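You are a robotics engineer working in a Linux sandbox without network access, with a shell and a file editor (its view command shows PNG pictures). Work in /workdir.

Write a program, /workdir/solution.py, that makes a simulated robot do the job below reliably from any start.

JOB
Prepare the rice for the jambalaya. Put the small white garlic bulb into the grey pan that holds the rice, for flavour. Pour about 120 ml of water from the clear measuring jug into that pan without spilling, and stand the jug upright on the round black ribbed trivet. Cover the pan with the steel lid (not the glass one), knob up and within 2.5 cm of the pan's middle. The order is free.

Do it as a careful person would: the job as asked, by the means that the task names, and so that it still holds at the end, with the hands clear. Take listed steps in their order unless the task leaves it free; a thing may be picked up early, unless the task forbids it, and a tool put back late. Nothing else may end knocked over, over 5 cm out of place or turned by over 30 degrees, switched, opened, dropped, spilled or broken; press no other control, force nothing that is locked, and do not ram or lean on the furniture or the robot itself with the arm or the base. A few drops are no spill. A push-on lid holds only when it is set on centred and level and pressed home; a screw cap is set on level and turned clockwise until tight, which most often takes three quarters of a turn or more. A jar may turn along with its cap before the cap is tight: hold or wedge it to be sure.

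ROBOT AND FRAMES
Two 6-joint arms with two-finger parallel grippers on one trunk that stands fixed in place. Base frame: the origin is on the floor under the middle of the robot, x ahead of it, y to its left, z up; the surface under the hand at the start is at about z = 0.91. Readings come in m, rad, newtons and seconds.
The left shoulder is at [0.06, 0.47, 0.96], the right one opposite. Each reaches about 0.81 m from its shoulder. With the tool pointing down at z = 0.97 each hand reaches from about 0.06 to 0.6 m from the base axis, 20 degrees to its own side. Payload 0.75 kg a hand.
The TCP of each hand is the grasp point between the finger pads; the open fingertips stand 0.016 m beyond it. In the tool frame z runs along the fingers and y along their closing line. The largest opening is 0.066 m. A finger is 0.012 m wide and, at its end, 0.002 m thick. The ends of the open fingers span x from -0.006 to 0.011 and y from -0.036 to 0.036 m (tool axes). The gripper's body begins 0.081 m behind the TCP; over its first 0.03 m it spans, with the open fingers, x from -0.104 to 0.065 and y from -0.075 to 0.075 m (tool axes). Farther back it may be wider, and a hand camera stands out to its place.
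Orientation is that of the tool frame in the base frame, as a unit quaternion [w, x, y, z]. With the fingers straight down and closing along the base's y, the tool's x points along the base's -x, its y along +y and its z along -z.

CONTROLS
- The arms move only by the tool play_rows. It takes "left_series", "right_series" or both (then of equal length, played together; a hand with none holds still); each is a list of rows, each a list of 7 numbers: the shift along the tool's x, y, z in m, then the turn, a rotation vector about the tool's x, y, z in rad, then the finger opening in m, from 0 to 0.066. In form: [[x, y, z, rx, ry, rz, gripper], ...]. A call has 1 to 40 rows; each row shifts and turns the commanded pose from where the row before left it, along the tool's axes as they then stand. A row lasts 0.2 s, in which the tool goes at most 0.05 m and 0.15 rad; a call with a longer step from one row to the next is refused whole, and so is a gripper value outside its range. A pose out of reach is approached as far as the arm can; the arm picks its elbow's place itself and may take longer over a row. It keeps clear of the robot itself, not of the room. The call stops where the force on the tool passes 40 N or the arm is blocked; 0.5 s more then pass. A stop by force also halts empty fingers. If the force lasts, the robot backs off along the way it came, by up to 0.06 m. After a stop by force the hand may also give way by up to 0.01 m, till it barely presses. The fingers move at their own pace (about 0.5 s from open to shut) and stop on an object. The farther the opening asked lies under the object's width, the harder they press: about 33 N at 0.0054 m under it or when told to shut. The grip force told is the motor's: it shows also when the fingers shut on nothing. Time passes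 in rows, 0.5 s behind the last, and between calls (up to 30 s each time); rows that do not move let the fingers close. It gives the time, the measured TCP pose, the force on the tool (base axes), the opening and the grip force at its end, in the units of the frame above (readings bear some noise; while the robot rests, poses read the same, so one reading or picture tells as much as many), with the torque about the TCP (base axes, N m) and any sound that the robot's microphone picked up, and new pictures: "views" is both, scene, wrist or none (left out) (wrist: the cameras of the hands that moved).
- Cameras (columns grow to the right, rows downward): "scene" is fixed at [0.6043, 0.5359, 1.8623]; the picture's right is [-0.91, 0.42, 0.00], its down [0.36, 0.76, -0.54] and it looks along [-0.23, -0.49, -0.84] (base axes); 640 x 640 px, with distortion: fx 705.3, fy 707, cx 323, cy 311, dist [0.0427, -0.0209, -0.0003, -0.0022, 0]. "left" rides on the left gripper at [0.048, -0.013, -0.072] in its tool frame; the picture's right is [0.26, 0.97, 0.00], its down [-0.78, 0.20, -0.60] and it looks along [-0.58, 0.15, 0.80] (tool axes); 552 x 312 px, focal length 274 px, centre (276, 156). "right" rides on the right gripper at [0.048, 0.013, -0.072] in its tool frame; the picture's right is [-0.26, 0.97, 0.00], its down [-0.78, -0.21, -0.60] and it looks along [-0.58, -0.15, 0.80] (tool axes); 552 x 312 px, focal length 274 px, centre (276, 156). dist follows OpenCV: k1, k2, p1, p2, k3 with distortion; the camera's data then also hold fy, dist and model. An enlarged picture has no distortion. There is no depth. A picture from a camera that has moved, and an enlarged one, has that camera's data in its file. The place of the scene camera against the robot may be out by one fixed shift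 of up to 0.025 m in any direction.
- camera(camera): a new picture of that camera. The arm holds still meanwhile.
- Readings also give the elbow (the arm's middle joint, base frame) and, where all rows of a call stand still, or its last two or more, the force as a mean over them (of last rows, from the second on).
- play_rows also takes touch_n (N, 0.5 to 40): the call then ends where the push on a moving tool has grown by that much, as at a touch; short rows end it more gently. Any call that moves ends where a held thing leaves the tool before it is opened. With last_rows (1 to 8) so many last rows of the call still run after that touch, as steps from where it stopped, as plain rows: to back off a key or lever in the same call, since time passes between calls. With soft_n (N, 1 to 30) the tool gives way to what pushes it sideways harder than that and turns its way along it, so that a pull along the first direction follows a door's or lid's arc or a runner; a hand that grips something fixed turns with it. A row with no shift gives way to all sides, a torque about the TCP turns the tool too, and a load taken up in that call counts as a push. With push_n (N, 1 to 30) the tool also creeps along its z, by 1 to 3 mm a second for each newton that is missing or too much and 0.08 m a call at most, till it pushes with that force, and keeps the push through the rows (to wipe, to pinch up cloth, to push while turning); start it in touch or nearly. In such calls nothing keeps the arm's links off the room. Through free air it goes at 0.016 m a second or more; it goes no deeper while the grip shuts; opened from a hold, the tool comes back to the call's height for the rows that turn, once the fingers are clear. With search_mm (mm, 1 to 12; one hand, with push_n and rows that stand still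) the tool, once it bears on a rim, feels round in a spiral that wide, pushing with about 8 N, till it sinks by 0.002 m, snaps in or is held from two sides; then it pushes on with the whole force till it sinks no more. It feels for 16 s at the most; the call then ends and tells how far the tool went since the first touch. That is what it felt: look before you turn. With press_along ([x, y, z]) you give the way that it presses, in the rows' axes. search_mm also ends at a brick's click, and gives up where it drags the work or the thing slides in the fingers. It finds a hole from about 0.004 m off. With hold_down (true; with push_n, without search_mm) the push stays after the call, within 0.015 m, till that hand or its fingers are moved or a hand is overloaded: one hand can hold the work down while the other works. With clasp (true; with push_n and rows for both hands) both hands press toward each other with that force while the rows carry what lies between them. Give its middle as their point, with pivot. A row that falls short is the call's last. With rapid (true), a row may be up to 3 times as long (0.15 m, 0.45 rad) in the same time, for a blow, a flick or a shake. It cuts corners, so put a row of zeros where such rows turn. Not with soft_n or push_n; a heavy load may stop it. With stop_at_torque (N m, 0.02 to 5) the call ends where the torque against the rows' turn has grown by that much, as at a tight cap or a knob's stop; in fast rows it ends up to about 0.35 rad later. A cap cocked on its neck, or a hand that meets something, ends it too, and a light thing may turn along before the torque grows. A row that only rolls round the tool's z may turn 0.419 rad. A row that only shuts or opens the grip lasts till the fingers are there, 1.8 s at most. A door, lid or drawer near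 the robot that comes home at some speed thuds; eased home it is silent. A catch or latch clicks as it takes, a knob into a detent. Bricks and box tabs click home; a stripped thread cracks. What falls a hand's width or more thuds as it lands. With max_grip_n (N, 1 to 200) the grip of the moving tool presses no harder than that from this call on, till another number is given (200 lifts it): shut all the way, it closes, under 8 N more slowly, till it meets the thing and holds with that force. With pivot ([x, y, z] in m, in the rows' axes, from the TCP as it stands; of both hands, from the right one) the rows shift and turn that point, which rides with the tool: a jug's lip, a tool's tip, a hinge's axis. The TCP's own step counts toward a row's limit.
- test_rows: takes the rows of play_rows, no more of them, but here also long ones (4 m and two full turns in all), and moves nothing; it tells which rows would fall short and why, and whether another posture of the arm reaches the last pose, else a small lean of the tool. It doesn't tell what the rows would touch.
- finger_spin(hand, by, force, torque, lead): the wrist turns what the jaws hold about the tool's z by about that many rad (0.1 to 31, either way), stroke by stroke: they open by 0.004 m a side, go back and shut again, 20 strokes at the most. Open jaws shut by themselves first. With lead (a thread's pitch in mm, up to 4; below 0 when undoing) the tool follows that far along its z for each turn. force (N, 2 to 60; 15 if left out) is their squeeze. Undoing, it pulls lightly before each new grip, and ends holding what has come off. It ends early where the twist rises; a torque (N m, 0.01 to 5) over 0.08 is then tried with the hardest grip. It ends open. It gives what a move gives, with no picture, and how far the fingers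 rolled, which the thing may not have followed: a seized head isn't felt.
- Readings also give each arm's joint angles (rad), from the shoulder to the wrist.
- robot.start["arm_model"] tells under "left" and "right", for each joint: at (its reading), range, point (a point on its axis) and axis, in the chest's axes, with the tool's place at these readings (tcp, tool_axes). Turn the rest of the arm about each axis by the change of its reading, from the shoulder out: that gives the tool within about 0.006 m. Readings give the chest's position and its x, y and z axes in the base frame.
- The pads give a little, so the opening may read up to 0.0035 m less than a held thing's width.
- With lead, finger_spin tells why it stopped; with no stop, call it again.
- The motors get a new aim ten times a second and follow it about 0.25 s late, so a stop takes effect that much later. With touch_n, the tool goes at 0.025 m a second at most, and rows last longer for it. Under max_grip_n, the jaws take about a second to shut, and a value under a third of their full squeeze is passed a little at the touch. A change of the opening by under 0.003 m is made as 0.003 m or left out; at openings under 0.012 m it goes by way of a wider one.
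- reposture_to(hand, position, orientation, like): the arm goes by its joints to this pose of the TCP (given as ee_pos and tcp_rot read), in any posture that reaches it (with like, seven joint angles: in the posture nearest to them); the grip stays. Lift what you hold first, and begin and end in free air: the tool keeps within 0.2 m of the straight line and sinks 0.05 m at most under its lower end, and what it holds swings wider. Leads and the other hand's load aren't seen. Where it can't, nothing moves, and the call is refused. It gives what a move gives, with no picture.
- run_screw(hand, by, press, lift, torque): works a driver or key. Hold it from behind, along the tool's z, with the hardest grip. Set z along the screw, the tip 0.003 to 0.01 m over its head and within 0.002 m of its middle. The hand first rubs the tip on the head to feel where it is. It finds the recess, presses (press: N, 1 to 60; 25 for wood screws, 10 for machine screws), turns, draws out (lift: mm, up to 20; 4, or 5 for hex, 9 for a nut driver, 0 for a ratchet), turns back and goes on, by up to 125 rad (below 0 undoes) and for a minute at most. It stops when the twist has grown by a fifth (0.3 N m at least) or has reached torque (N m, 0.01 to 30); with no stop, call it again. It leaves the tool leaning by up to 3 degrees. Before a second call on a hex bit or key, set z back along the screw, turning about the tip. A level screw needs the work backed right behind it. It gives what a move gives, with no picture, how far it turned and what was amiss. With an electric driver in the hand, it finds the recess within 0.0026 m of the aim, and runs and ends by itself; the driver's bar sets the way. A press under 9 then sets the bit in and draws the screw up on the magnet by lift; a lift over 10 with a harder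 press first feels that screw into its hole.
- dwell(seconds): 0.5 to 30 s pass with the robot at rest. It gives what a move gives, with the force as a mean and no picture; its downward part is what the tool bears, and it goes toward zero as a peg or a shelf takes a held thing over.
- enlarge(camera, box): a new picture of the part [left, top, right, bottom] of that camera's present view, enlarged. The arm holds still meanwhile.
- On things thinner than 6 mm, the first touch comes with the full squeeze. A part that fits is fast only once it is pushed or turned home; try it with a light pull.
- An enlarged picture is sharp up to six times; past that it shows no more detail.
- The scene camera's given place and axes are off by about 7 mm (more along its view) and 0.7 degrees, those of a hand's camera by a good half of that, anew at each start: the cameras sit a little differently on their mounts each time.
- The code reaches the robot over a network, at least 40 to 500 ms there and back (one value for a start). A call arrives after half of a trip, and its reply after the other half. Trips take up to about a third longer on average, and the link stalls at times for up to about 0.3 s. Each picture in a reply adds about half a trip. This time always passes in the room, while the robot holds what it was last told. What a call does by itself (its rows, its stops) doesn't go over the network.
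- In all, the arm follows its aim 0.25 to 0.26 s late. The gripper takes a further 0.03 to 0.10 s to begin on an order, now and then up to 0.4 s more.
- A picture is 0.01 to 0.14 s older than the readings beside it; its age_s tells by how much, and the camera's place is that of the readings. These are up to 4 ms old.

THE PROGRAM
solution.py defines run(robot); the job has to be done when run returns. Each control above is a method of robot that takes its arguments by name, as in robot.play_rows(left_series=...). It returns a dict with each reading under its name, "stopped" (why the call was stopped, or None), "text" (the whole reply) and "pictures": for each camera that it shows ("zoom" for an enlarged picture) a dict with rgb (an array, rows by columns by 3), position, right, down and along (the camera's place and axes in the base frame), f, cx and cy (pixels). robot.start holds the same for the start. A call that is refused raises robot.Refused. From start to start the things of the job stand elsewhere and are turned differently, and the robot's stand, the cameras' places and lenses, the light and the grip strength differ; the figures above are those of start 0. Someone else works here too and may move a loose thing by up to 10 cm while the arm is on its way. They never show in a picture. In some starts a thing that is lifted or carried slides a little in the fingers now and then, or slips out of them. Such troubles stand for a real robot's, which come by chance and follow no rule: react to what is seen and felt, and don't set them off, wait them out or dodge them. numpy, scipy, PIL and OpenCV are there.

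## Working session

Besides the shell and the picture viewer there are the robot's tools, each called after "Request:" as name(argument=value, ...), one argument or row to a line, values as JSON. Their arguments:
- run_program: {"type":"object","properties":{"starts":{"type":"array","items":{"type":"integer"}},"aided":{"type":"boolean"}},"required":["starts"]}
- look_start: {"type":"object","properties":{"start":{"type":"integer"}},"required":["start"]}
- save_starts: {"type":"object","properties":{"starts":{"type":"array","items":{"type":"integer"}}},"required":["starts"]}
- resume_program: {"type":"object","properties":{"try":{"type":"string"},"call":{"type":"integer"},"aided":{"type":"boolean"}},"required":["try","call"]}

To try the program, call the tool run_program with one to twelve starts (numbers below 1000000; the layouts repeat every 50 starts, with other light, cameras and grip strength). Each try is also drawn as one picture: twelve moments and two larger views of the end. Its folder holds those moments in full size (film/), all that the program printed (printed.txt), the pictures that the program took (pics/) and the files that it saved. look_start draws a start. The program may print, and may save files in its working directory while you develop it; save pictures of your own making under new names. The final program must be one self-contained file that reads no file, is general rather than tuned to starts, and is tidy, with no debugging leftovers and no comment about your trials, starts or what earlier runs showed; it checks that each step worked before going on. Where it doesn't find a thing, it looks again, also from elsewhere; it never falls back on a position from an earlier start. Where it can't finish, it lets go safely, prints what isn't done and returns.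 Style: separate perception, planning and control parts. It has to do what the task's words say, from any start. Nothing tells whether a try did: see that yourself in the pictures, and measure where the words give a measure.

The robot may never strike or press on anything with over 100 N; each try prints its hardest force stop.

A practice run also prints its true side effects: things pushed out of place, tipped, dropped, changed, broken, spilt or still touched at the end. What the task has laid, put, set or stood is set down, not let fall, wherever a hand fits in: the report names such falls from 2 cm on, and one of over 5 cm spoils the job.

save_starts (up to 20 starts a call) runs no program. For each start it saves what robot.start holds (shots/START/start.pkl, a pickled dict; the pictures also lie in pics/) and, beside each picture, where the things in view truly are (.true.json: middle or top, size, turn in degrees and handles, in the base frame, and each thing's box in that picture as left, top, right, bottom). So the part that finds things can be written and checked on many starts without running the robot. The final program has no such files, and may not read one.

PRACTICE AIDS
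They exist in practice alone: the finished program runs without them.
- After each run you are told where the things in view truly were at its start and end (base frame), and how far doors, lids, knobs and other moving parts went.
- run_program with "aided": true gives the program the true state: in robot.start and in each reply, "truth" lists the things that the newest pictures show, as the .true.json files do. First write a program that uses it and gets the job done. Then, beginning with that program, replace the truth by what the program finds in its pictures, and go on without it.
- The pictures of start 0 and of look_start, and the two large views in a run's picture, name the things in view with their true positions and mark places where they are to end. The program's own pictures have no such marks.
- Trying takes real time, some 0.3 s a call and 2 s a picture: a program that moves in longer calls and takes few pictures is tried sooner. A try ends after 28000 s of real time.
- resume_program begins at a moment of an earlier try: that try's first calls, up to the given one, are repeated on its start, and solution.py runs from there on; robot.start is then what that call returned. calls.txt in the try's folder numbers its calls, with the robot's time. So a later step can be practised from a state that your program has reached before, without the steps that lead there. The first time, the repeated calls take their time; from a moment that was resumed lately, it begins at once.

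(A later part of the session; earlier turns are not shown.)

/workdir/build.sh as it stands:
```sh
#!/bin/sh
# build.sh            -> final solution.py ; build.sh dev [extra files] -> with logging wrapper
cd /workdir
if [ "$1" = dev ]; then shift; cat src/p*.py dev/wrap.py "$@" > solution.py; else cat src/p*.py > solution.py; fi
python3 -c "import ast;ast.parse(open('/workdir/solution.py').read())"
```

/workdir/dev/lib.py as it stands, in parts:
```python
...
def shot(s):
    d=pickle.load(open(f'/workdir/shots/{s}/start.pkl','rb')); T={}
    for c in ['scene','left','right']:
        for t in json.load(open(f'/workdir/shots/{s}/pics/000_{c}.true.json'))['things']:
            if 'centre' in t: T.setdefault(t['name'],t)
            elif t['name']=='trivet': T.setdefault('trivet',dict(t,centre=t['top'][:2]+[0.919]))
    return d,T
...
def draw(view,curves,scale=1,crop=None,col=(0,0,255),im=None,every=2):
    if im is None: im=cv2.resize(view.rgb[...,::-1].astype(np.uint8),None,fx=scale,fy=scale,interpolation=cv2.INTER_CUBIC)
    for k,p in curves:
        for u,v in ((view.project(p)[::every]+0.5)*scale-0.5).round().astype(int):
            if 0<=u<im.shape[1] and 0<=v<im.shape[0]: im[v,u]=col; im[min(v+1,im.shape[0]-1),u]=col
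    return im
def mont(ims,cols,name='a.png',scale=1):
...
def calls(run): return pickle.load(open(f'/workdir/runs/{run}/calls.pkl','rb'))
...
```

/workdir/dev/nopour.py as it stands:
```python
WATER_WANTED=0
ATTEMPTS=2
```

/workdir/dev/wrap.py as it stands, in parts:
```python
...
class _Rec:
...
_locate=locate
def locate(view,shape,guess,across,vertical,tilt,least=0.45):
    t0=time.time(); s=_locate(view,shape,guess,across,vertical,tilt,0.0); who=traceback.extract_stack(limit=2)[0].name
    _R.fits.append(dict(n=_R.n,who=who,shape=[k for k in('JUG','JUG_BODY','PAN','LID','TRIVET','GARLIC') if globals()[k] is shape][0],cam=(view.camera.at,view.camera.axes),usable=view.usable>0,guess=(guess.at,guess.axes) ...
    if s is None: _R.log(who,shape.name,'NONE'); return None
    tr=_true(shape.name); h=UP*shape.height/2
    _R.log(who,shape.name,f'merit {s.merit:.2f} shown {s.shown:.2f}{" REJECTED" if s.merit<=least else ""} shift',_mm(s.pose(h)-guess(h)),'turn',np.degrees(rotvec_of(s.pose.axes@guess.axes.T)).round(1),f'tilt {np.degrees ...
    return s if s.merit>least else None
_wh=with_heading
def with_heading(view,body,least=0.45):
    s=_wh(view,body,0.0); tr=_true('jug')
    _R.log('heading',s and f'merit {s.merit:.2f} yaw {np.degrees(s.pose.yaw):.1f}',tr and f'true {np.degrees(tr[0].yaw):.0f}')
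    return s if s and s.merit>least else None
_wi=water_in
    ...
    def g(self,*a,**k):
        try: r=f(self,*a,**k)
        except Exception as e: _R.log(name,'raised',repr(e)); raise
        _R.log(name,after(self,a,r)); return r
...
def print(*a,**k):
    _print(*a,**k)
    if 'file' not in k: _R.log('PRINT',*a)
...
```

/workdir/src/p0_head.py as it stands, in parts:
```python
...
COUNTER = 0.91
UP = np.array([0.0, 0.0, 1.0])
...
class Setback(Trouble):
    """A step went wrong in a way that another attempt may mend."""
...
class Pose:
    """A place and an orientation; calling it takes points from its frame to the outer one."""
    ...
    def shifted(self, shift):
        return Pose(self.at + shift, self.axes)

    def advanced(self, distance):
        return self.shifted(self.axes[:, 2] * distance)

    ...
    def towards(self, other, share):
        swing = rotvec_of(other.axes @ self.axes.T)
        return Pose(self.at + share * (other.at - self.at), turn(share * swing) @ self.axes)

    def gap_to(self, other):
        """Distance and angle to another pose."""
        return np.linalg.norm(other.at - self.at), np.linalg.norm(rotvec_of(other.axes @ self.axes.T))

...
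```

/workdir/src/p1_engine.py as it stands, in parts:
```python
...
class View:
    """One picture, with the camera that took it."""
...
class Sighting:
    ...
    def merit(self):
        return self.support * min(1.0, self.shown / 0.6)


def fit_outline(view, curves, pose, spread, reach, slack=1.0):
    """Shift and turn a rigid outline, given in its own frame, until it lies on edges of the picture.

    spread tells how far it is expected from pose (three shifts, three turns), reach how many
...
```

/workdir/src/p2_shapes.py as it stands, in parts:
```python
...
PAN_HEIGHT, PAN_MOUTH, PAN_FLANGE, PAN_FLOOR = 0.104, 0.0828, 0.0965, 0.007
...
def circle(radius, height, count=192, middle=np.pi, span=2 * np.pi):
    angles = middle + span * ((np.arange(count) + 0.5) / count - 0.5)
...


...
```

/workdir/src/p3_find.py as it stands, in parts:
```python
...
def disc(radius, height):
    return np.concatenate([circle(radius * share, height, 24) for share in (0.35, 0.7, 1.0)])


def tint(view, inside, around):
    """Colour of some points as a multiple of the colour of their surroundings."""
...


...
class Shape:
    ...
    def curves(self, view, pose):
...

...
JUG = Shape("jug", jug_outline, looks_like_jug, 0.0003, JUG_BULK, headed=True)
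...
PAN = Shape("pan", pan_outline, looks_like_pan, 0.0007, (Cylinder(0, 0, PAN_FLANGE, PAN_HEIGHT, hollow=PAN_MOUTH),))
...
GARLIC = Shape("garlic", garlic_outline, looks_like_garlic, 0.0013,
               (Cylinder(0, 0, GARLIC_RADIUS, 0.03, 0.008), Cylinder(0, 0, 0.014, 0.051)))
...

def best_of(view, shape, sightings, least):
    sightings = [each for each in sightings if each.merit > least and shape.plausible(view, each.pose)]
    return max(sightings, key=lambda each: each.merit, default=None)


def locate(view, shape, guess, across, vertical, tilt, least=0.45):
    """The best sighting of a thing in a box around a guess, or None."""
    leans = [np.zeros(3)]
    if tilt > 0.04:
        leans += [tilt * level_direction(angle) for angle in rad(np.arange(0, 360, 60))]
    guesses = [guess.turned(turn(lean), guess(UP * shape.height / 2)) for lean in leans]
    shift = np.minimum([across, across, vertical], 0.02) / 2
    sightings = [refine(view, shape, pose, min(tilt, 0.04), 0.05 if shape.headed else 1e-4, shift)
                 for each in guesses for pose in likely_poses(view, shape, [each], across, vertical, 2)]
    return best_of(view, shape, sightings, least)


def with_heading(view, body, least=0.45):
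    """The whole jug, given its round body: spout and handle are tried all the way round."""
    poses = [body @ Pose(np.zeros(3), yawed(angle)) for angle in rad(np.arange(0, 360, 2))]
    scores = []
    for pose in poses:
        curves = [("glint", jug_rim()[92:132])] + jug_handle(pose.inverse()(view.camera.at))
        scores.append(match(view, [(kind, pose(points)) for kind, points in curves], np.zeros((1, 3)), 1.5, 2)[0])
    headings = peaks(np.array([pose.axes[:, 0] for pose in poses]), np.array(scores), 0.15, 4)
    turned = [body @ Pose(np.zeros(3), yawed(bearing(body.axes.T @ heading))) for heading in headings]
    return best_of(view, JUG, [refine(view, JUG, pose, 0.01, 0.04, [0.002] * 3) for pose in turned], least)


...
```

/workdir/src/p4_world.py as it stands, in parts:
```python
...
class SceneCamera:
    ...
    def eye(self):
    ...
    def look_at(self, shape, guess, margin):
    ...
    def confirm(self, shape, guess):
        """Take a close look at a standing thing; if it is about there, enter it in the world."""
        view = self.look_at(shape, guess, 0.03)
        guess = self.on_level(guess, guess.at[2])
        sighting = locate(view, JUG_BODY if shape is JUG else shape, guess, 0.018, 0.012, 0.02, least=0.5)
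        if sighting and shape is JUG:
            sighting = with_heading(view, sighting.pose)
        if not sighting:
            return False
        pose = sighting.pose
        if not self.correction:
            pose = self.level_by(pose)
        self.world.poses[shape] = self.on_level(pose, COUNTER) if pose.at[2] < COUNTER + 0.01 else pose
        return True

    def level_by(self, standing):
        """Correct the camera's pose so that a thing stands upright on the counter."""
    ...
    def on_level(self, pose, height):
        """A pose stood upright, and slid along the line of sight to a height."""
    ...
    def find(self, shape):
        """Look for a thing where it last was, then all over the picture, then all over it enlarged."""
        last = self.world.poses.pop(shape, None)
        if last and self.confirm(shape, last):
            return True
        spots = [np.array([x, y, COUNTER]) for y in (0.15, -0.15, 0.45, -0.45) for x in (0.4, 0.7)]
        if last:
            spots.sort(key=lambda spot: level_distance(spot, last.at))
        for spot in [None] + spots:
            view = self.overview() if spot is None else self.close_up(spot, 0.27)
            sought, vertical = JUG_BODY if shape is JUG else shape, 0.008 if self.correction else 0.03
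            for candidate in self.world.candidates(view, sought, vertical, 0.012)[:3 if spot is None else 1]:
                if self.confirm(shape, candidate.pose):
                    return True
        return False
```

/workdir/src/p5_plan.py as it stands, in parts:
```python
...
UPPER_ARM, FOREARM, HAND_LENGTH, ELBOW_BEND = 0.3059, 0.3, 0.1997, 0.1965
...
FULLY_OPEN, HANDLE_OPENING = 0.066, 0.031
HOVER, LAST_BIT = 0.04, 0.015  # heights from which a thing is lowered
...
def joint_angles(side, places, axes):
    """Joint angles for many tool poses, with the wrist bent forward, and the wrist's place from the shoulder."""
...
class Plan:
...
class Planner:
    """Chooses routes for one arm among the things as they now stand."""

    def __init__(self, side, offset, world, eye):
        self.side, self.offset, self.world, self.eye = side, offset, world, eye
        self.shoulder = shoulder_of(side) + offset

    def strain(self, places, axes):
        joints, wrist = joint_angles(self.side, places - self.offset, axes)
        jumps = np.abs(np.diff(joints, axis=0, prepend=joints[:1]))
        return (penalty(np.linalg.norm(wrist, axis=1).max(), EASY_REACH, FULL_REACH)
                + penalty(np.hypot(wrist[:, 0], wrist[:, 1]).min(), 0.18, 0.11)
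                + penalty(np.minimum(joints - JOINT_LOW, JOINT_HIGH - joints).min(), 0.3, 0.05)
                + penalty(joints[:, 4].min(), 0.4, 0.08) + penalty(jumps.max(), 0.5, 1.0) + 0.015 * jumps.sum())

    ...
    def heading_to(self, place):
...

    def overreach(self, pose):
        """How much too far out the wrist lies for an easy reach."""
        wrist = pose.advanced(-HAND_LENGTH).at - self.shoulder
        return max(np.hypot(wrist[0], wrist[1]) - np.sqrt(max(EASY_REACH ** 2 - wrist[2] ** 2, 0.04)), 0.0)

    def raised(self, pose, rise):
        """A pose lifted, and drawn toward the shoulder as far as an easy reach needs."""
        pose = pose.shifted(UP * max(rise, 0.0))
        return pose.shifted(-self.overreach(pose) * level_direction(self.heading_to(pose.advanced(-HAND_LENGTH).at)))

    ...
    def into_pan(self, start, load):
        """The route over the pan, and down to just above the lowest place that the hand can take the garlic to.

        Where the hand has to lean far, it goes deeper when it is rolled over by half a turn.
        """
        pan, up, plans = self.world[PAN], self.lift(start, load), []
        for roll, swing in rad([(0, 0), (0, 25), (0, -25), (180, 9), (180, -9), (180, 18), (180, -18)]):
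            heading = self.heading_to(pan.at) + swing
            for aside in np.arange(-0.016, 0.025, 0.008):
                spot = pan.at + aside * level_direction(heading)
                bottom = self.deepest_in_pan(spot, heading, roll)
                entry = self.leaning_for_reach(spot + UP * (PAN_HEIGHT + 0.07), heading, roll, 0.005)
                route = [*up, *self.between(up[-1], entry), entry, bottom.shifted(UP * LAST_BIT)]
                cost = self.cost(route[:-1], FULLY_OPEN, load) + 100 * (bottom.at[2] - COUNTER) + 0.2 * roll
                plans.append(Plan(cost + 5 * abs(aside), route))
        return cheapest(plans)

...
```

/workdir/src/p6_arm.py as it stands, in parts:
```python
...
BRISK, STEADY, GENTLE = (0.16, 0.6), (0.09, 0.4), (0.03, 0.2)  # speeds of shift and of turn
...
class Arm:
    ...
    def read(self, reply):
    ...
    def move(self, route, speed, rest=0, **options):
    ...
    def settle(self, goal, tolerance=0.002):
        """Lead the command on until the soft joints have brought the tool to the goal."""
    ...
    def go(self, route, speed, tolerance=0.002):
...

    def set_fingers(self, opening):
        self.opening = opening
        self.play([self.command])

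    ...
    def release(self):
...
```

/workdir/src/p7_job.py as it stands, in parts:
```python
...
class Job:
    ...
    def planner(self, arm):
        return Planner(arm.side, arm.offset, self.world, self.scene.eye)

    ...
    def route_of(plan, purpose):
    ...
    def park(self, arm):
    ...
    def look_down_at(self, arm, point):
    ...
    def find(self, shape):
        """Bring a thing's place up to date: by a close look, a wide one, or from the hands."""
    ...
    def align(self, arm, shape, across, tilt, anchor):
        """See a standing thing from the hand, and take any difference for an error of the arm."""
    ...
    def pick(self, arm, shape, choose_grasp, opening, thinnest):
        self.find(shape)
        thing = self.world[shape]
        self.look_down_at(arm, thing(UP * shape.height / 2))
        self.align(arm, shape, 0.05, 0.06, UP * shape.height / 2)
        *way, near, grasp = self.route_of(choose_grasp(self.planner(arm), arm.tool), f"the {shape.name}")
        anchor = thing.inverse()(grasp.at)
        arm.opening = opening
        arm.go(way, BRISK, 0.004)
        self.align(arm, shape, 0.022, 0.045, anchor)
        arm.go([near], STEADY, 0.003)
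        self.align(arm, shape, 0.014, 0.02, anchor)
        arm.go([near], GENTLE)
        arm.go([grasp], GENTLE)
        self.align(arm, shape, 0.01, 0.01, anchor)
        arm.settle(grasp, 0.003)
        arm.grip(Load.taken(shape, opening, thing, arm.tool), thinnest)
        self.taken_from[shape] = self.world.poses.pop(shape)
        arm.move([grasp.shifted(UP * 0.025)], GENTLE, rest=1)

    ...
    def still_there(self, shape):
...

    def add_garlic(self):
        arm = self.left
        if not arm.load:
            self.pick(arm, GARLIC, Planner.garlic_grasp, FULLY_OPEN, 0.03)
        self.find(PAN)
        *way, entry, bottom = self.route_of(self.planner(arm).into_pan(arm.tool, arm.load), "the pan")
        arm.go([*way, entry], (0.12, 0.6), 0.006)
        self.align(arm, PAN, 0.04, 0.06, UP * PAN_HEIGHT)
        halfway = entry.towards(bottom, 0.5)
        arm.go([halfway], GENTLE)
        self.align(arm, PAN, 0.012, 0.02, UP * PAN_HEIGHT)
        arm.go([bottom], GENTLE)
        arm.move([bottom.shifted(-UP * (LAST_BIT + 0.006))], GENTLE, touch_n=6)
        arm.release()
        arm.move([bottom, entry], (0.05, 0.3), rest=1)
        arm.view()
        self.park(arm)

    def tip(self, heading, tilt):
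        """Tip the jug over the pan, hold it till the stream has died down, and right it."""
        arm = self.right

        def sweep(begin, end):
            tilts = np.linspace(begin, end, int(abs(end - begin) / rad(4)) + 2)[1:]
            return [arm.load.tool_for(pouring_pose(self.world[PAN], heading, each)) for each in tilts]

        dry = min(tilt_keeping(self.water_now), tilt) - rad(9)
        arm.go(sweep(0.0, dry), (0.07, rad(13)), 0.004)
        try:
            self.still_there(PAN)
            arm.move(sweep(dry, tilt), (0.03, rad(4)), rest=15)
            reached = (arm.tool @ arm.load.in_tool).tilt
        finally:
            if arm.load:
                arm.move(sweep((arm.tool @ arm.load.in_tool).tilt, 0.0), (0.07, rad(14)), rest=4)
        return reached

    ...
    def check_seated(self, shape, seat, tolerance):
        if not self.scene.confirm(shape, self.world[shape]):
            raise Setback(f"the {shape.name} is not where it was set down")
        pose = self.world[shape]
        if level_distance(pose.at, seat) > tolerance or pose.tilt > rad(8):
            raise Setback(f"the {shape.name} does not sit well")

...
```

```bash
cd /workdir; cat >> dev/lib.py <<'EOF'
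def fitview(C,f):
    st,cs,_=C; r=[c for c in cs if c[0]==f['n']][0][3]; p=list(r['pictures'].values())[0]
    v=View(p,Pose(*f['cam'])); v.usable=f['usable'].astype(np.float32); return v
def showfit(C,f,scale=1,pose=None):
    v=fitview(C,f); S=globals()[f['shape']]; g=Pose(*f['guess'])
    im=cv2.resize((v.rgb[...,::-1]*(0.6+0.4*v.usable[...,None])).astype(np.uint8),None,fx=scale,fy=scale,interpolation=cv2.INTER_CUBIC)
    draw(v,[(k,g(p)) for k,p in S.curves(v,g)],scale,im=im,col=(255,0,0),every=3)
    P=pose or (f['pose'] and Pose(*f['pose']))
    if P: draw(v,[(k,P(p)) for k,p in S.curves(v,P)],scale,im=im,col=(0,0,255),every=2)
    cv2.putText(im,f"{f['n']} {f['who']} {f['merit'] and round(f['merit'],2)}",(4,14),0,0.5,(0,255,0),1); return im
EOF
cat > dev/fits.py <<'EOF'
# fits.py cols scale run:n,n,n ...
exec(open('/workdir/dev/lib.py').read())
ims=[]
for a in sys.argv[3:]:
    run,ns=a.split(':'); C=calls(run)
    for f in C[2]:
        if (ns.isalpha() and (ns==f['who'] or ns.upper()==f['shape'])) or str(f['n']) in ns.split(','): ims.append(showfit(C,f,float(sys.argv[2])))
mont(ims,int(sys.argv[1]))
EOF
python3 dev/fits.py 3 1 013_start0:16,18,21,27 013_start15:23,28,33 013_start27:30,35
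```

```text
(no output)
```

View /workdir/pics/a.png

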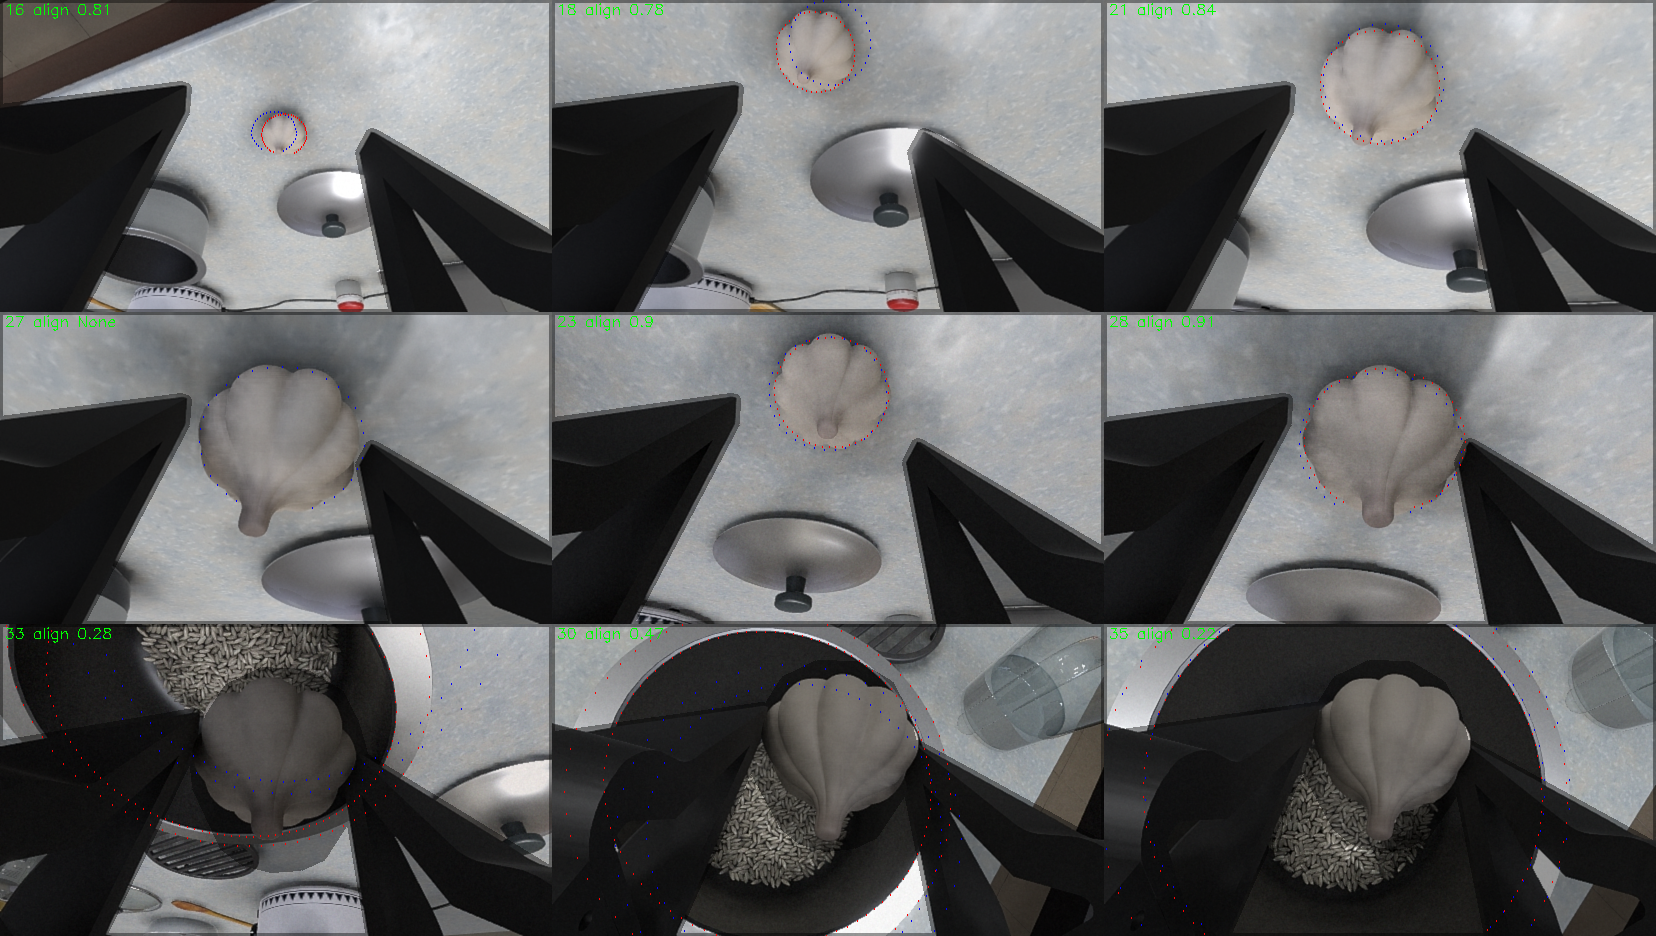

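```bash
cd /workdir; cat > dev/t.py <<'EOF'
exec(open('/workdir/dev/lib.py').read())
C=calls('013_start27')
for c in C[1]:
    if c[0] in (31,34): print(c[3]['text'][:1500]); print('---')
C=calls('013_start0'); f=[f for f in C[2] if f['n']==27][0]; v=fitview(C,f); g=Pose(*f['guess'])
print(tint(v,g(disc(0.016,0.022)),g(circle(0.05,0.0))))
print([(c[1],round(c[4],1)) for c in C[1]])
import collections
S=collections.defaultdict(set)
for s in range(50):
    d,T=shot(s)
    for k,t in T.items(): S[k].add(tuple(t.get('size',[])))
for k in S: print(k,len(S[k]),list(S[k])[:3])
EOF
python3 dev/t.py
```

```text
time_s: 43.1
left_ee_pos: [0.5949, 0.0107, 1.0355]
left_tcp_rot: [0.174, 0.796, -0.459, 0.354]
left_force: [-8.0, 5.4, 0.0]
left_ft_torque: [-0.31, -0.23, 0.04]
left_gripper_width: 0.0564
left_grip_force: 32.3
left_joint angles: [0.641, 0.991, 0.0, 0.246, 0.269, 1.138, 2.721]
left_elbow: [0.287, 0.2999, 1.0748]
left hand out of reach, approached as far as the arm can: row 7 (row 7: the arm is stretched; short by 0.003 m and 0.017 rad)
right_ee_pos: [0.2303, -0.5815, 1.1784]
right_tcp_rot: [-0.003, 0.003, 1.0, 0.004]
right_force: [2.7, -1.2, 0.4]
right_ft_torque: [-0.03, -0.01, -0.05]
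right_gripper_width: 0.066
right_grip_force: 0.0
right_joint angles: [-0.585, -0.426, 0.0, 1.583, 0.005, 1.993, -0.578]
right_elbow: [0.0019, -0.4321, 1.2581]
left joints allow a turn about the tool's z of: [5.76, -0.349]
chest position: [-0.0002, 0.0, 0.96]
chest axes: [[1.0, 0.0, 0.0], [0.0, 1.0, 0.0], [0.0, 0.0, 1.0]]
---
time_s: 46.4
left_ee_pos: [0.5941, 0.0125, 1.0298]
left_tcp_rot: [0.164, 0.798, -0.465, 0.346]
left_force: [-7.4, 5.0, -0.2]
left_ft_torque: [-0.37, -0.23, 0.1]
left_gripper_width: 0.0563
left_grip_force: 32.6
left_joint angles: [0.644, 0.997, 0.0, 0.241, 0.251, 1.155, 2.717]
left_elbow: [0.287, 0.299, 1.0731]
left hand out of reach, approached as far as the arm can: row 2 (row 2: the arm is stretched; short by 0.004 m and 0.017 rad)
right_ee_pos: [0.2302, -0.5814, 1.1786]
right_tcp_rot: [-0.002, 0.003, 1.0, 0.004]
right_force: [2.9, -1.4, 1.0]
right_ft_torque: [-0.05, -0.01, -0.01]
right_gripper_width: 0.066
right_grip_force: 0.0
right_joint angles: [-0.585, -0.426, 0.0, 1.583, 0.005, 1.993, -0.578]
right_elbow: [0.0019, -0.4321, 1.2581]
left joints allow a turn about the tool's z of: [5.76, -0.349]
chest position: [-0.0002, 0.0, 0.96]
chest axes: [[1.0, 0.0, 0.0], [0.0, 1.0, 0.0], [0.0, 0.0, 1.0]]
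---
[1.0616 1.0491 1.0546]
[('play_rows', 2.1), ('play_rows', 2.4), ('camera', 2.0), ('enlarge', 2.0), ('camera', 1.3), ('enlarge', 1.7), ('camera', 1.3), ('enlarge', 1.6), ('camera', 1.3), ('enlarge', 2.4), ('camera', 1.5), ('enlarge', 1.8), ('camera', 0.7), ('enlarge', 1.0), ('play_rows', 3.0), ('camera', 0.9), ('play_rows', 2.6), ('camera', 0.6), ('play_rows', 1.8), ('play_rows', 1.6), ('camera', 0.8), ('play_rows', 1.4), ('play_rows', 1.2), ('play_rows', 1.7), ('play_rows', 2.4), ('play_rows', 1.4), ('camera', 0.9), ('play_rows', 2.7), ('play_rows', 3.9), ('enlarge', 1.4), ('play_rows', 3.1), ('camera', 0.5), ('play_rows', 2.8), ('camera', 0.9), ('play_rows', 2.2), ('camera', 0.6), ('play_rows', 1.3), ('play_rows', 1.3), ('play_rows', 1.6), ('play_rows', 2.1), ('play_rows', 1.3), ('camera', 0.8)]
garlic bulb 1 [(0.056, 0.056, 0.051)]
rice pan 1 [(0.193, 0.193, 0.104)]
measuring jug 1 [(0.173, 0.12, 0.145)]
trivet 1 [(0.122, 0.122)]
steel lid 1 [(0.182, 0.177, 0.054)]
lid 1 [(0.039, 0.039, 0.018)]
oregano jar 1 [(0.043, 0.043, 0.1)]
paprika jar 1 [(0.043, 0.043, 0.1)]
salt shaker 1 [(0.042, 0.042, 0.088)]
pepper mill 1 [(0.056, 0.056, 0.18)]
onion 1 [(0.074, 0.074, 0.078)]
hot sauce bottle 1 [(0.046, 0.046, 0.183)]
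glass lid 1 [(0.23, 0.23, 0.078)]
```

```bash
cd /workdir; cat > dev/ed.py <<'EOF'
def sub(f,a,b,n=1):
    p='/workdir/'+f; s=open(p).read(); assert s.count(a)>=1,(f,a)
    assert n!=1 or s.count(a)==1,(f,a,s.count(a)); open(p,'w').write(s.replace(a,b))
EOF
cat > dev/t.py <<'EOF'
exec(open('/workdir/dev/ed.py').read())
sub('src/p1_engine.py','''        return self.support * min(1.0, self.shown / 0.6)
''','''        return self.support * min(1.0, self.shown / 0.6)

    def beats(self, least):
        """Whether the support is enough; the less is shown, the more it takes."""
        return self.shown > 0.15 and self.support > least + 0.3 * max(0.6 - self.shown, 0)
''')
sub('src/p3_find.py','''def best_of(view, shape, sightings, least):
    sightings = [each for each in sightings if each.merit > least and shape.plausible(view, each.pose)]
    return max(sightings, key=lambda each: each.merit, default=None)
''','''def best_of(sightings, least):
    best = max(sightings, key=lambda each: each.merit, default=None)
    return best if best and best.beats(least) else None
''')
sub('src/p3_find.py','return best_of(view, shape, sightings, least)','return best_of(sightings, least)')
sub('src/p3_find.py','return best_of(view, JUG, [','return best_of([')
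sub('src/p4_world.py','''        """Take a close look at a standing thing; if it is about there, enter it in the world."""
        view = self.look_at(shape, guess, 0.03)
        guess = self.on_level(guess, guess.at[2])
''','''        """Take a close look at a thing that stands at about this place and at this height.

        If it is there, enter it in the world and give its pose as seen.
        """
        view = self.look_at(shape, guess, 0.03)
''')
sub('src/p4_world.py','''        if not sighting:
            return False
        pose = sighting.pose
        if not self.correction:
            pose = self.level_by(pose)
        self.world.poses[shape] = self.on_level(pose, COUNTER) if pose.at[2] < COUNTER + 0.01 else pose
        return True
''','''        if not (sighting and shape.plausible(view, sighting.pose)):
            return None
        pose, height = (sighting.pose, guess.at[2]) if self.correction else (self.level_by(sighting.pose), COUNTER)
        self.world.poses[shape] = self.on_level(pose, height)
        return pose
''')
sub('src/p4_world.py','''                if self.confirm(shape, candidate.pose):''','''                height = COUNTER if self.correction else candidate.pose.at[2]
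                if self.confirm(shape, self.on_level(candidate.pose, height)):''')
sub('src/p5_plan.py','''    def __init__(self, side, offset, world, eye):
        self.side, self.offset, self.world, self.eye = side, offset, world, eye
''','''    def __init__(self, side, offset, twist, world, eye):
        self.side, self.offset, self.twist, self.world, self.eye = side, offset, twist, world, eye
''')
sub('src/p5_plan.py','joint_angles(self.side, places - self.offset, axes)','joint_angles(self.side, places - self.offset, axes @ self.twist.T)')
sub('src/p5_plan.py','''    def overreach(self, pose):
        """How much too far out the wrist lies for an easy reach."""
        wrist = pose.advanced(-HAND_LENGTH).at - self.shoulder
''','''    def wrist_of(self, pose):
        return pose(-HAND_LENGTH * self.twist[2])

    def overreach(self, pose):
        """How much too far out the wrist lies for an easy reach."""
        wrist = self.wrist_of(pose) - self.shoulder
''')
sub('src/p5_plan.py','self.heading_to(pose.advanced(-HAND_LENGTH).at)','self.heading_to(self.wrist_of(pose))')
sub('src/p7_job.py','Planner(arm.side, arm.offset, self.world','Planner(arm.side, arm.offset, arm.twist, self.world')
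sub('dev/wrap.py','''s=_locate(view,shape,guess,across,vertical,tilt,0.0)''','''s=_locate(view,shape,guess,across,vertical,tilt,-1.0)''')
sub('dev/wrap.py','''f'merit {s.merit:.2f} shown {s.shown:.2f}{" REJECTED" if s.merit<=least else ""} shift\'''','''f'sup {s.support:.2f} shown {s.shown:.2f}{"" if s.beats(least) else " REJECTED"} shift\'''')
sub('dev/wrap.py','''    return s if s.merit>least else None
_wh''','''    return s if s.beats(least) else None
_wh''')
sub('dev/wrap.py','_wh(view,body,0.0)','_wh(view,body,-1.0)')
sub('dev/wrap.py','return s if s and s.merit>least else None','return s if s and s.beats(least) else None')
EOF
python3 dev/t.py; cat dev/plan.py
```

```text
exec(open('/workdir/dev/lib.py').read())
N={'rice pan':PAN,'steel lid':LID,'trivet':TRIVET,'garlic bulb':GARLIC,'measuring jug':JUG}
def world_of(T):
    w=World()
    for n,sh in N.items(): w.poses[sh]=true_pose(T,n)
    for n,t in T.items():
        if n not in N and n!='lid': w.clutter.append(Cylinder(*t['centre'][:2],t['size'][0]/2,t['foot_top_z'][1]-COUNTER))
    return w
deg=lambda a:int(round(np.degrees(a)))
def hl(p): return f'h{deg(bearing(p.axes[:,1])-np.pi/2)} l{deg(np.arccos(-p.axes[2,2]))}'
if __name__=='__main__' and len(sys.argv)>2:
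  for s in range(int(sys.argv[2]),int(sys.argv[3])):
    d,T=shot(s); w=world_of(T); eye=np.array(d['pictures']['scene']['position']); o=f'{s}:'; t0=time.time()
    L=Planner('left',np.zeros(3),w,eye); R=Planner('right',np.zeros(3),w,eye)
    if 'g' in sys.argv[1]:
        p=L.garlic_grasp(parking_pose('left')); o+=f' G {p.cost:.1f}'
        if p.route:
            g=p.route[-1]; ld=Load.taken(GARLIC,FULLY_OPEN,w[GARLIC],g); q=L.into_pan(g,ld); o+=f' {hl(g)} in {q.cost:.1f}'
            if q.route: b=q.route[-1]; o+=f' {hl(b)} fall {((b@ld.in_tool)(UP*GARLIC_WAIST)[2]-0.917-0.019-LAST_BIT)*1000:.0f} off {level_distance(b.at,w[PAN].at)*1000:.0f}'
    if 'l' in sys.argv[1]:
        p=L.lid_grasp(parking_pose('left')); o+=f' L {p.cost:.1f}'
        if p.route: o+=' '+hl(p.route[-1])
    if 'j' in sys.argv[1]:
        p=R.jug_grasp(parking_pose('right')); o+=f' J yaw {deg(w[JUG].yaw)} {p.cost:.1f}'
        if p.route:
            g=p.route[-1]; ld=Load.taken(JUG,HANDLE_OPENING,w[JUG],g); q=R.pour(g,ld); u=R.set_down(q.route[-1],ld,w.jug_seat)
            o+=f' {hl(g)} pour {deg(q.thing.yaw)} {q.cost:.1f} hid {R.hidden_share(q.route[-1],q.thing,JUG):.2f} triv {deg(u.thing.yaw)} {u.cost:.1f}'
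    print(o,f'{time.time()-t0:.1f}s',flush=True)
```

```bash
cd /workdir; cat > dev/t.py <<'EOF'
exec(open('/workdir/dev/ed.py').read())
sub('dev/plan.py',"np.zeros(3),w,eye","np.zeros(3),np.eye(3),w,eye",2)
s=open('src/p7_job.py').read()
a=s.index('    def add_garlic(self):'); b=s.index('    def tip(self')
s=s[:a]+'''    def add_garlic(self):
        arm = self.left
        if not arm.load:
            self.pick(arm, GARLIC, Planner.garlic_grasp, FULLY_OPEN, 0.03)
        self.find(PAN)
        for across, tilt in [(0.045, 0.06), (0.015, 0.03)]:
            *way, entry, bottom = self.route_of(self.planner(arm).into_pan(arm.tool, arm.load), "the pan")
            arm.go([*way, entry], (0.12, 0.6), 0.006)
            self.align(arm, PAN, across, tilt, UP * PAN_HEIGHT)
        try:
            arm.feel_along([entry.towards(bottom, 0.5)])
            self.still_there(PAN)
            arm.feel_along([bottom])
            arm.settle(bottom, 0.003)
            arm.move([bottom.shifted(-UP * (LAST_BIT + 0.004))], GENTLE, touch_n=8)
            self.still_there(PAN)
            arm.release()
        finally:
            arm.move([entry], (0.05, 0.3), rest=1)
        arm.view()
        self.look_down_at(arm, self.world[PAN].at)
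        arm.view()
        self.park(arm)

'''+s[b:]
s=s.replace("self.align(arm, shape, 0.05, 0.06, UP * shape.height / 2)","self.align(arm, shape, 0.075, 0.06, UP * shape.height / 2)")
s=s.replace('''        if not self.scene.confirm(shape, self.world[shape]):
            raise Setback(f"the {shape.name} is not where it was set down")
        pose = self.world[shape]
''','''        pose = self.scene.confirm(shape, self.world[shape])
        if not pose:
            raise Setback(f"the {shape.name} is not where it was set down")
''')
open('src/p7_job.py','w').write(s)
sub('src/p6_arm.py','''    def set_fingers(self''','''    def feel_along(self, route):
        """Move slowly where nothing should be in the way."""
        if not self.move(route, GENTLE, rest=1, touch_n=14):
            raise Setback(f"the {self.side} hand met something")

    def set_fingers(self''')
sub('src/p5_plan.py','''+ 100 * (bottom.at[2] - COUNTER) + 0.2 * roll
                plans.append(Plan(cost + 5 * abs(aside), route))''','''+ 100 * (bottom.at[2] - COUNTER)
                plans.append(Plan(cost + 5 * abs(aside) + 0.25 * start.gap_to(entry)[1], route))''')
EOF
python3 dev/t.py; python3 dev/plan.py g 10 18; ./build.sh dev dev/nopour.py
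```

```text
10: G 0.3 h-26 l10 in 4.8 h-243 l23 fall 9 off 11 0.9s
11: G 0.3 h-36 l10 in 6.6 h-244 l39 fall 28 off 6 1.5s
12: G 0.3 h-70 l10 in 7.5 h-216 l44 fall 34 off 6 1.8s
13: G 0.3 h-40 l10 in 6.3 h-247 l38 fall 24 off 6 1.4s
14: G 0.3 h-19 l10 in 3.3 h-25 l0 fall -1 off 3 0.4s
15: G 0.3 h-26 l10 in 3.4 h-27 l8 fall -1 off 3 0.4s
16: G 0.3 h-38 l10 in 5.0 h-246 l27 fall 12 off 3 1.1s
17: G 0.3 h-32 l10 in 6.8 h-244 l42 fall 31 off 6 1.6s
```

Request:
run_program(
  starts=[0,27,7,15],
  aided=true,
)

```text
start 0: the program ran to its end; ended at 81 s after 47 calls; force stops 0; side effects: garlic is still touched; picture: runs/014_start0/film.png
truly, at the start (base frame, m): garlic bulb middle [0.419, 0.234, 0.936], turned 19.0 degrees; rice pan middle [0.514, -0.023, 0.962], turned 19.0 degrees; measuring jug middle [0.374, -0.356, 0.982], turned -111.0 degrees; trivet top [0.573, -0.296, 0.928], turned -92.0 degrees; steel lid middle [0.601, 0.253, 0.937], turned -112.0 degrees; rice pan rim top [0.514, -0.023, 1.014], turned 19.0 degrees; lid middle [0.44, -0.58, 1.004], turned 90.0 degrees; lid middle [0.41, -0.65, 1.004], turned 90.0 degrees; oregano jar middle [0.44, -0.58, 0.96], turned 90.0 degrees; paprika jar middle [0.41, -0.65, 0.96], turned 90.0 degrees; salt shaker middle [0.43, -0.72, 0.954], turned 90.0 degrees; pepper mill middle [0.38, -0.8, 1.0], turned 90.0 degrees; trivet middle [0.573, -0.296, 0.919], turned -92.0 degrees; onion middle [0.4, 0.84, 0.949], turned 90.0 degrees
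truly, at the end (base frame, m): garlic bulb middle [0.51, -0.013, 1.056], turned 170.0 degrees; rice pan middle [0.514, -0.023, 0.962], turned 19.0 degrees; measuring jug middle [0.374, -0.356, 0.982], turned -111.0 degrees; trivet top [0.573, -0.296, 0.928], turned -92.0 degrees; steel lid middle [0.601, 0.253, 0.937], turned -112.0 degrees; lid middle [0.41, -0.65, 1.004], turned 90.0 degrees; lid middle [0.44, -0.58, 1.004], turned 90.0 degrees; paprika jar middle [0.41, -0.65, 0.96], turned 90.0 degrees; oregano jar middle [0.44, -0.58, 0.96], turned 90.0 degrees; trivet middle [0.573, -0.296, 0.919], turned -92.0 degrees; pepper mill middle [0.38, -0.8, 1.0], turned 90.0 degrees; salt shaker middle [0.43, -0.72, 0.954], turned 90.0 degrees; lid middle [0.4, -0.9, 1.087], turned 90.0 degrees; hot sauce bottle middle [0.4, -0.9, 1.001], turned 90.0 degrees
Trying again, because the left hand met something.
Stopping, because the left hand met something. Not done: put the garlic into the pan, pour the water, stand the jug on the trivet, cover the pan.

start 27: the program ran to its end; ended at 49 s after 35 calls; force stops 0; side effects: garlic is still touched; picture: runs/014_start27/film.png
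truly, at the start (base frame, m): garlic bulb middle [0.473, 0.257, 0.936], turned 131.0 degrees; rice pan middle [0.599, 0.013, 0.962], turned -170.0 degrees; measuring jug middle [0.496, -0.243, 0.982], turned 71.0 degrees; trivet top [0.69, -0.24, 0.928], turned 90.0 degrees; steel lid middle [0.66, 0.27, 0.937], turned 76.0 degrees; rice pan rim top [0.599, 0.013, 1.014], turned -170.0 degrees; lid middle [0.51, -0.6, 1.004], turned 90.0 degrees; lid middle [0.54, -0.53, 1.004], turned 90.0 degrees; paprika jar middle [0.51, -0.6, 0.96], turned 90.0 degrees; oregano jar middle [0.54, -0.53, 0.96], turned 90.0 degrees; salt shaker middle [0.53, -0.67, 0.954], turned 90.0 degrees; pepper mill middle [0.48, -0.75, 1.0], turned 90.0 degrees
truly, at the end (base frame, m): garlic bulb middle [0.601, 0.011, 1.082], turned -99.0 degrees; rice pan middle [0.599, 0.013, 0.962], turned -170.0 degrees; measuring jug middle [0.496, -0.243, 0.982], turned 71.0 degrees; trivet top [0.69, -0.24, 0.928], turned 90.0 degrees; steel lid middle [0.66, 0.27, 0.937], turned 76.0 degrees; rice pan rim top [0.599, 0.013, 1.014], turned -170.0 degrees; trivet middle [0.69, -0.24, 0.919], turned 90.0 degrees; lid middle [0.51, -0.6, 1.004], turned 90.0 degrees; lid middle [0.54, -0.53, 1.004], turned 90.0 degrees; pepper mill middle [0.48, -0.75, 1.0], turned 90.0 degrees; paprika jar middle [0.51, -0.6, 0.96], turned 90.0 degrees; oregano jar middle [0.54, -0.53, 0.96], turned 90.0 degrees; salt shaker middle [0.53, -0.67, 0.954], turned 90.0 degrees; hot sauce bottle middle [0.5, -0.85, 1.001], turned 90.0 degrees
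Trying again, because the pan is not where it was.
Stopping, because the pan is not where it was. Not done: put the garlic into the pan, pour the water, stand the jug on the trivet, cover the pan.

start 7: the program ran to its end; ended at 62 s after 49 calls; force stops 0; side effects: garlic is still touched; picture: runs/014_start7/film.png
truly, at the start (base frame, m): garlic bulb middle [0.492, 0.266, 0.936], turned 78.0 degrees; rice pan middle [0.418, 0.061, 0.962], turned -1.0 degrees; measuring jug middle [0.366, -0.268, 0.982], turned -82.0 degrees; trivet top [0.569, -0.189, 0.928], turned 179.0 degrees; steel lid middle [0.715, 0.285, 0.937], turned 112.0 degrees; rice pan rim top [0.418, 0.061, 1.014], turned -1.0 degrees; lid middle [0.41, -0.55, 1.004], turned 90.0 degrees; lid middle [0.44, -0.48, 1.004], turned 90.0 degrees; paprika jar middle [0.41, -0.55, 0.96], turned 90.0 degrees; oregano jar middle [0.44, -0.48, 0.96], turned 90.0 degrees; salt shaker middle [0.43, -0.62, 0.954], turned 90.0 degrees; pepper mill middle [0.38, -0.7, 1.0], turned 90.0 degrees; hot sauce bottle middle [0.4, -0.8, 1.001], turned 90.0 degrees; glass lid middle [0.665, -0.57, 0.949], turned 115.0 degrees
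truly, at the end (base frame, m): garlic bulb middle [0.428, 0.06, 1.086], turned 77.0 degrees; rice pan middle [0.418, 0.061, 0.962], turned -1.0 degrees; measuring jug middle [0.366, -0.268, 0.982], turned -82.0 degrees; trivet top [0.569, -0.189, 0.928], turned 179.0 degrees; steel lid middle [0.715, 0.285, 0.937], turned 112.0 degrees; rice pan rim top [0.418, 0.061, 1.014], turned -1.0 degrees; lid middle [0.41, -0.55, 1.004], turned 90.0 degrees; pepper mill middle [0.38, -0.7, 1.0], turned 90.0 degrees; lid middle [0.44, -0.48, 1.004], turned 90.0 degrees; paprika jar middle [0.41, -0.55, 0.96], turned 90.0 degrees; salt shaker middle [0.43, -0.62, 0.954], turned 90.0 degrees; oregano jar middle [0.44, -0.48, 0.96], turned 90.0 degrees; trivet middle [0.569, -0.189, 0.919], turned 179.0 degrees; hot sauce bottle middle [0.4, -0.8, 1.001], turned 90.0 degrees
Trying again, because the left hand met something.
Stopping, because the left hand met something. Not done: put the garlic into the pan, pour the water, stand the jug on the trivet, cover the pan.

start 15: the program ran to its end; ended at 59 s after 43 calls; force stops 0; side effects: garlic is still touched; garlic does not stay where it was left; picture: runs/014_start15/film.png
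truly, at the start (base frame, m): garlic bulb middle [0.532, 0.237, 0.936], turned -34.0 degrees; rice pan middle [0.424, 0.011, 0.962], turned -164.0 degrees; measuring jug middle [0.441, -0.242, 0.982], turned 107.0 degrees; trivet top [0.64, -0.24, 0.928], turned 90.0 degrees; steel lid middle [0.738, 0.159, 0.937], turned 106.0 degrees; rice pan rim top [0.424, 0.011, 1.014], turned -164.0 degrees; lid middle [0.49, -0.53, 1.004], turned 90.0 degrees; lid middle [0.46, -0.6, 1.004], turned 90.0 degrees; oregano jar middle [0.49, -0.53, 0.96], turned 90.0 degrees; paprika jar middle [0.46, -0.6, 0.96], turned 90.0 degrees; salt shaker middle [0.48, -0.67, 0.954], turned 90.0 degrees; pepper mill middle [0.43, -0.75, 1.0], turned 90.0 degrees; hot sauce bottle middle [0.45, -0.85, 1.001], turned 90.0 degrees
truly, at the end (base frame, m): garlic bulb middle [0.439, 0.01, 1.08], turned -22.0 degrees; rice pan middle [0.424, 0.011, 0.962], turned -164.0 degrees; measuring jug middle [0.441, -0.242, 0.982], turned 107.0 degrees; trivet top [0.64, -0.24, 0.928], turned 90.0 degrees; steel lid middle [0.738, 0.159, 0.937], turned 106.0 degrees; rice pan rim top [0.424, 0.011, 1.014], turned -164.0 degrees; lid middle [0.46, -0.6, 1.004], turned 90.0 degrees; lid middle [0.49, -0.53, 1.004], turned 90.0 degrees; paprika jar middle [0.46, -0.6, 0.96], turned 90.0 degrees; pepper mill middle [0.43, -0.75, 1.0], turned 90.0 degrees; oregano jar middle [0.49, -0.53, 0.96], turned 90.0 degrees; salt shaker middle [0.48, -0.67, 0.954], turned 90.0 degrees; trivet middle [0.64, -0.24, 0.919], turned 90.0 degrees
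Trying again, because the left hand met something.
Stopping, because the left hand met something. Not done: put the garlic into the pan, pour the water, stand the jug on the trivet, cover the pan.
```

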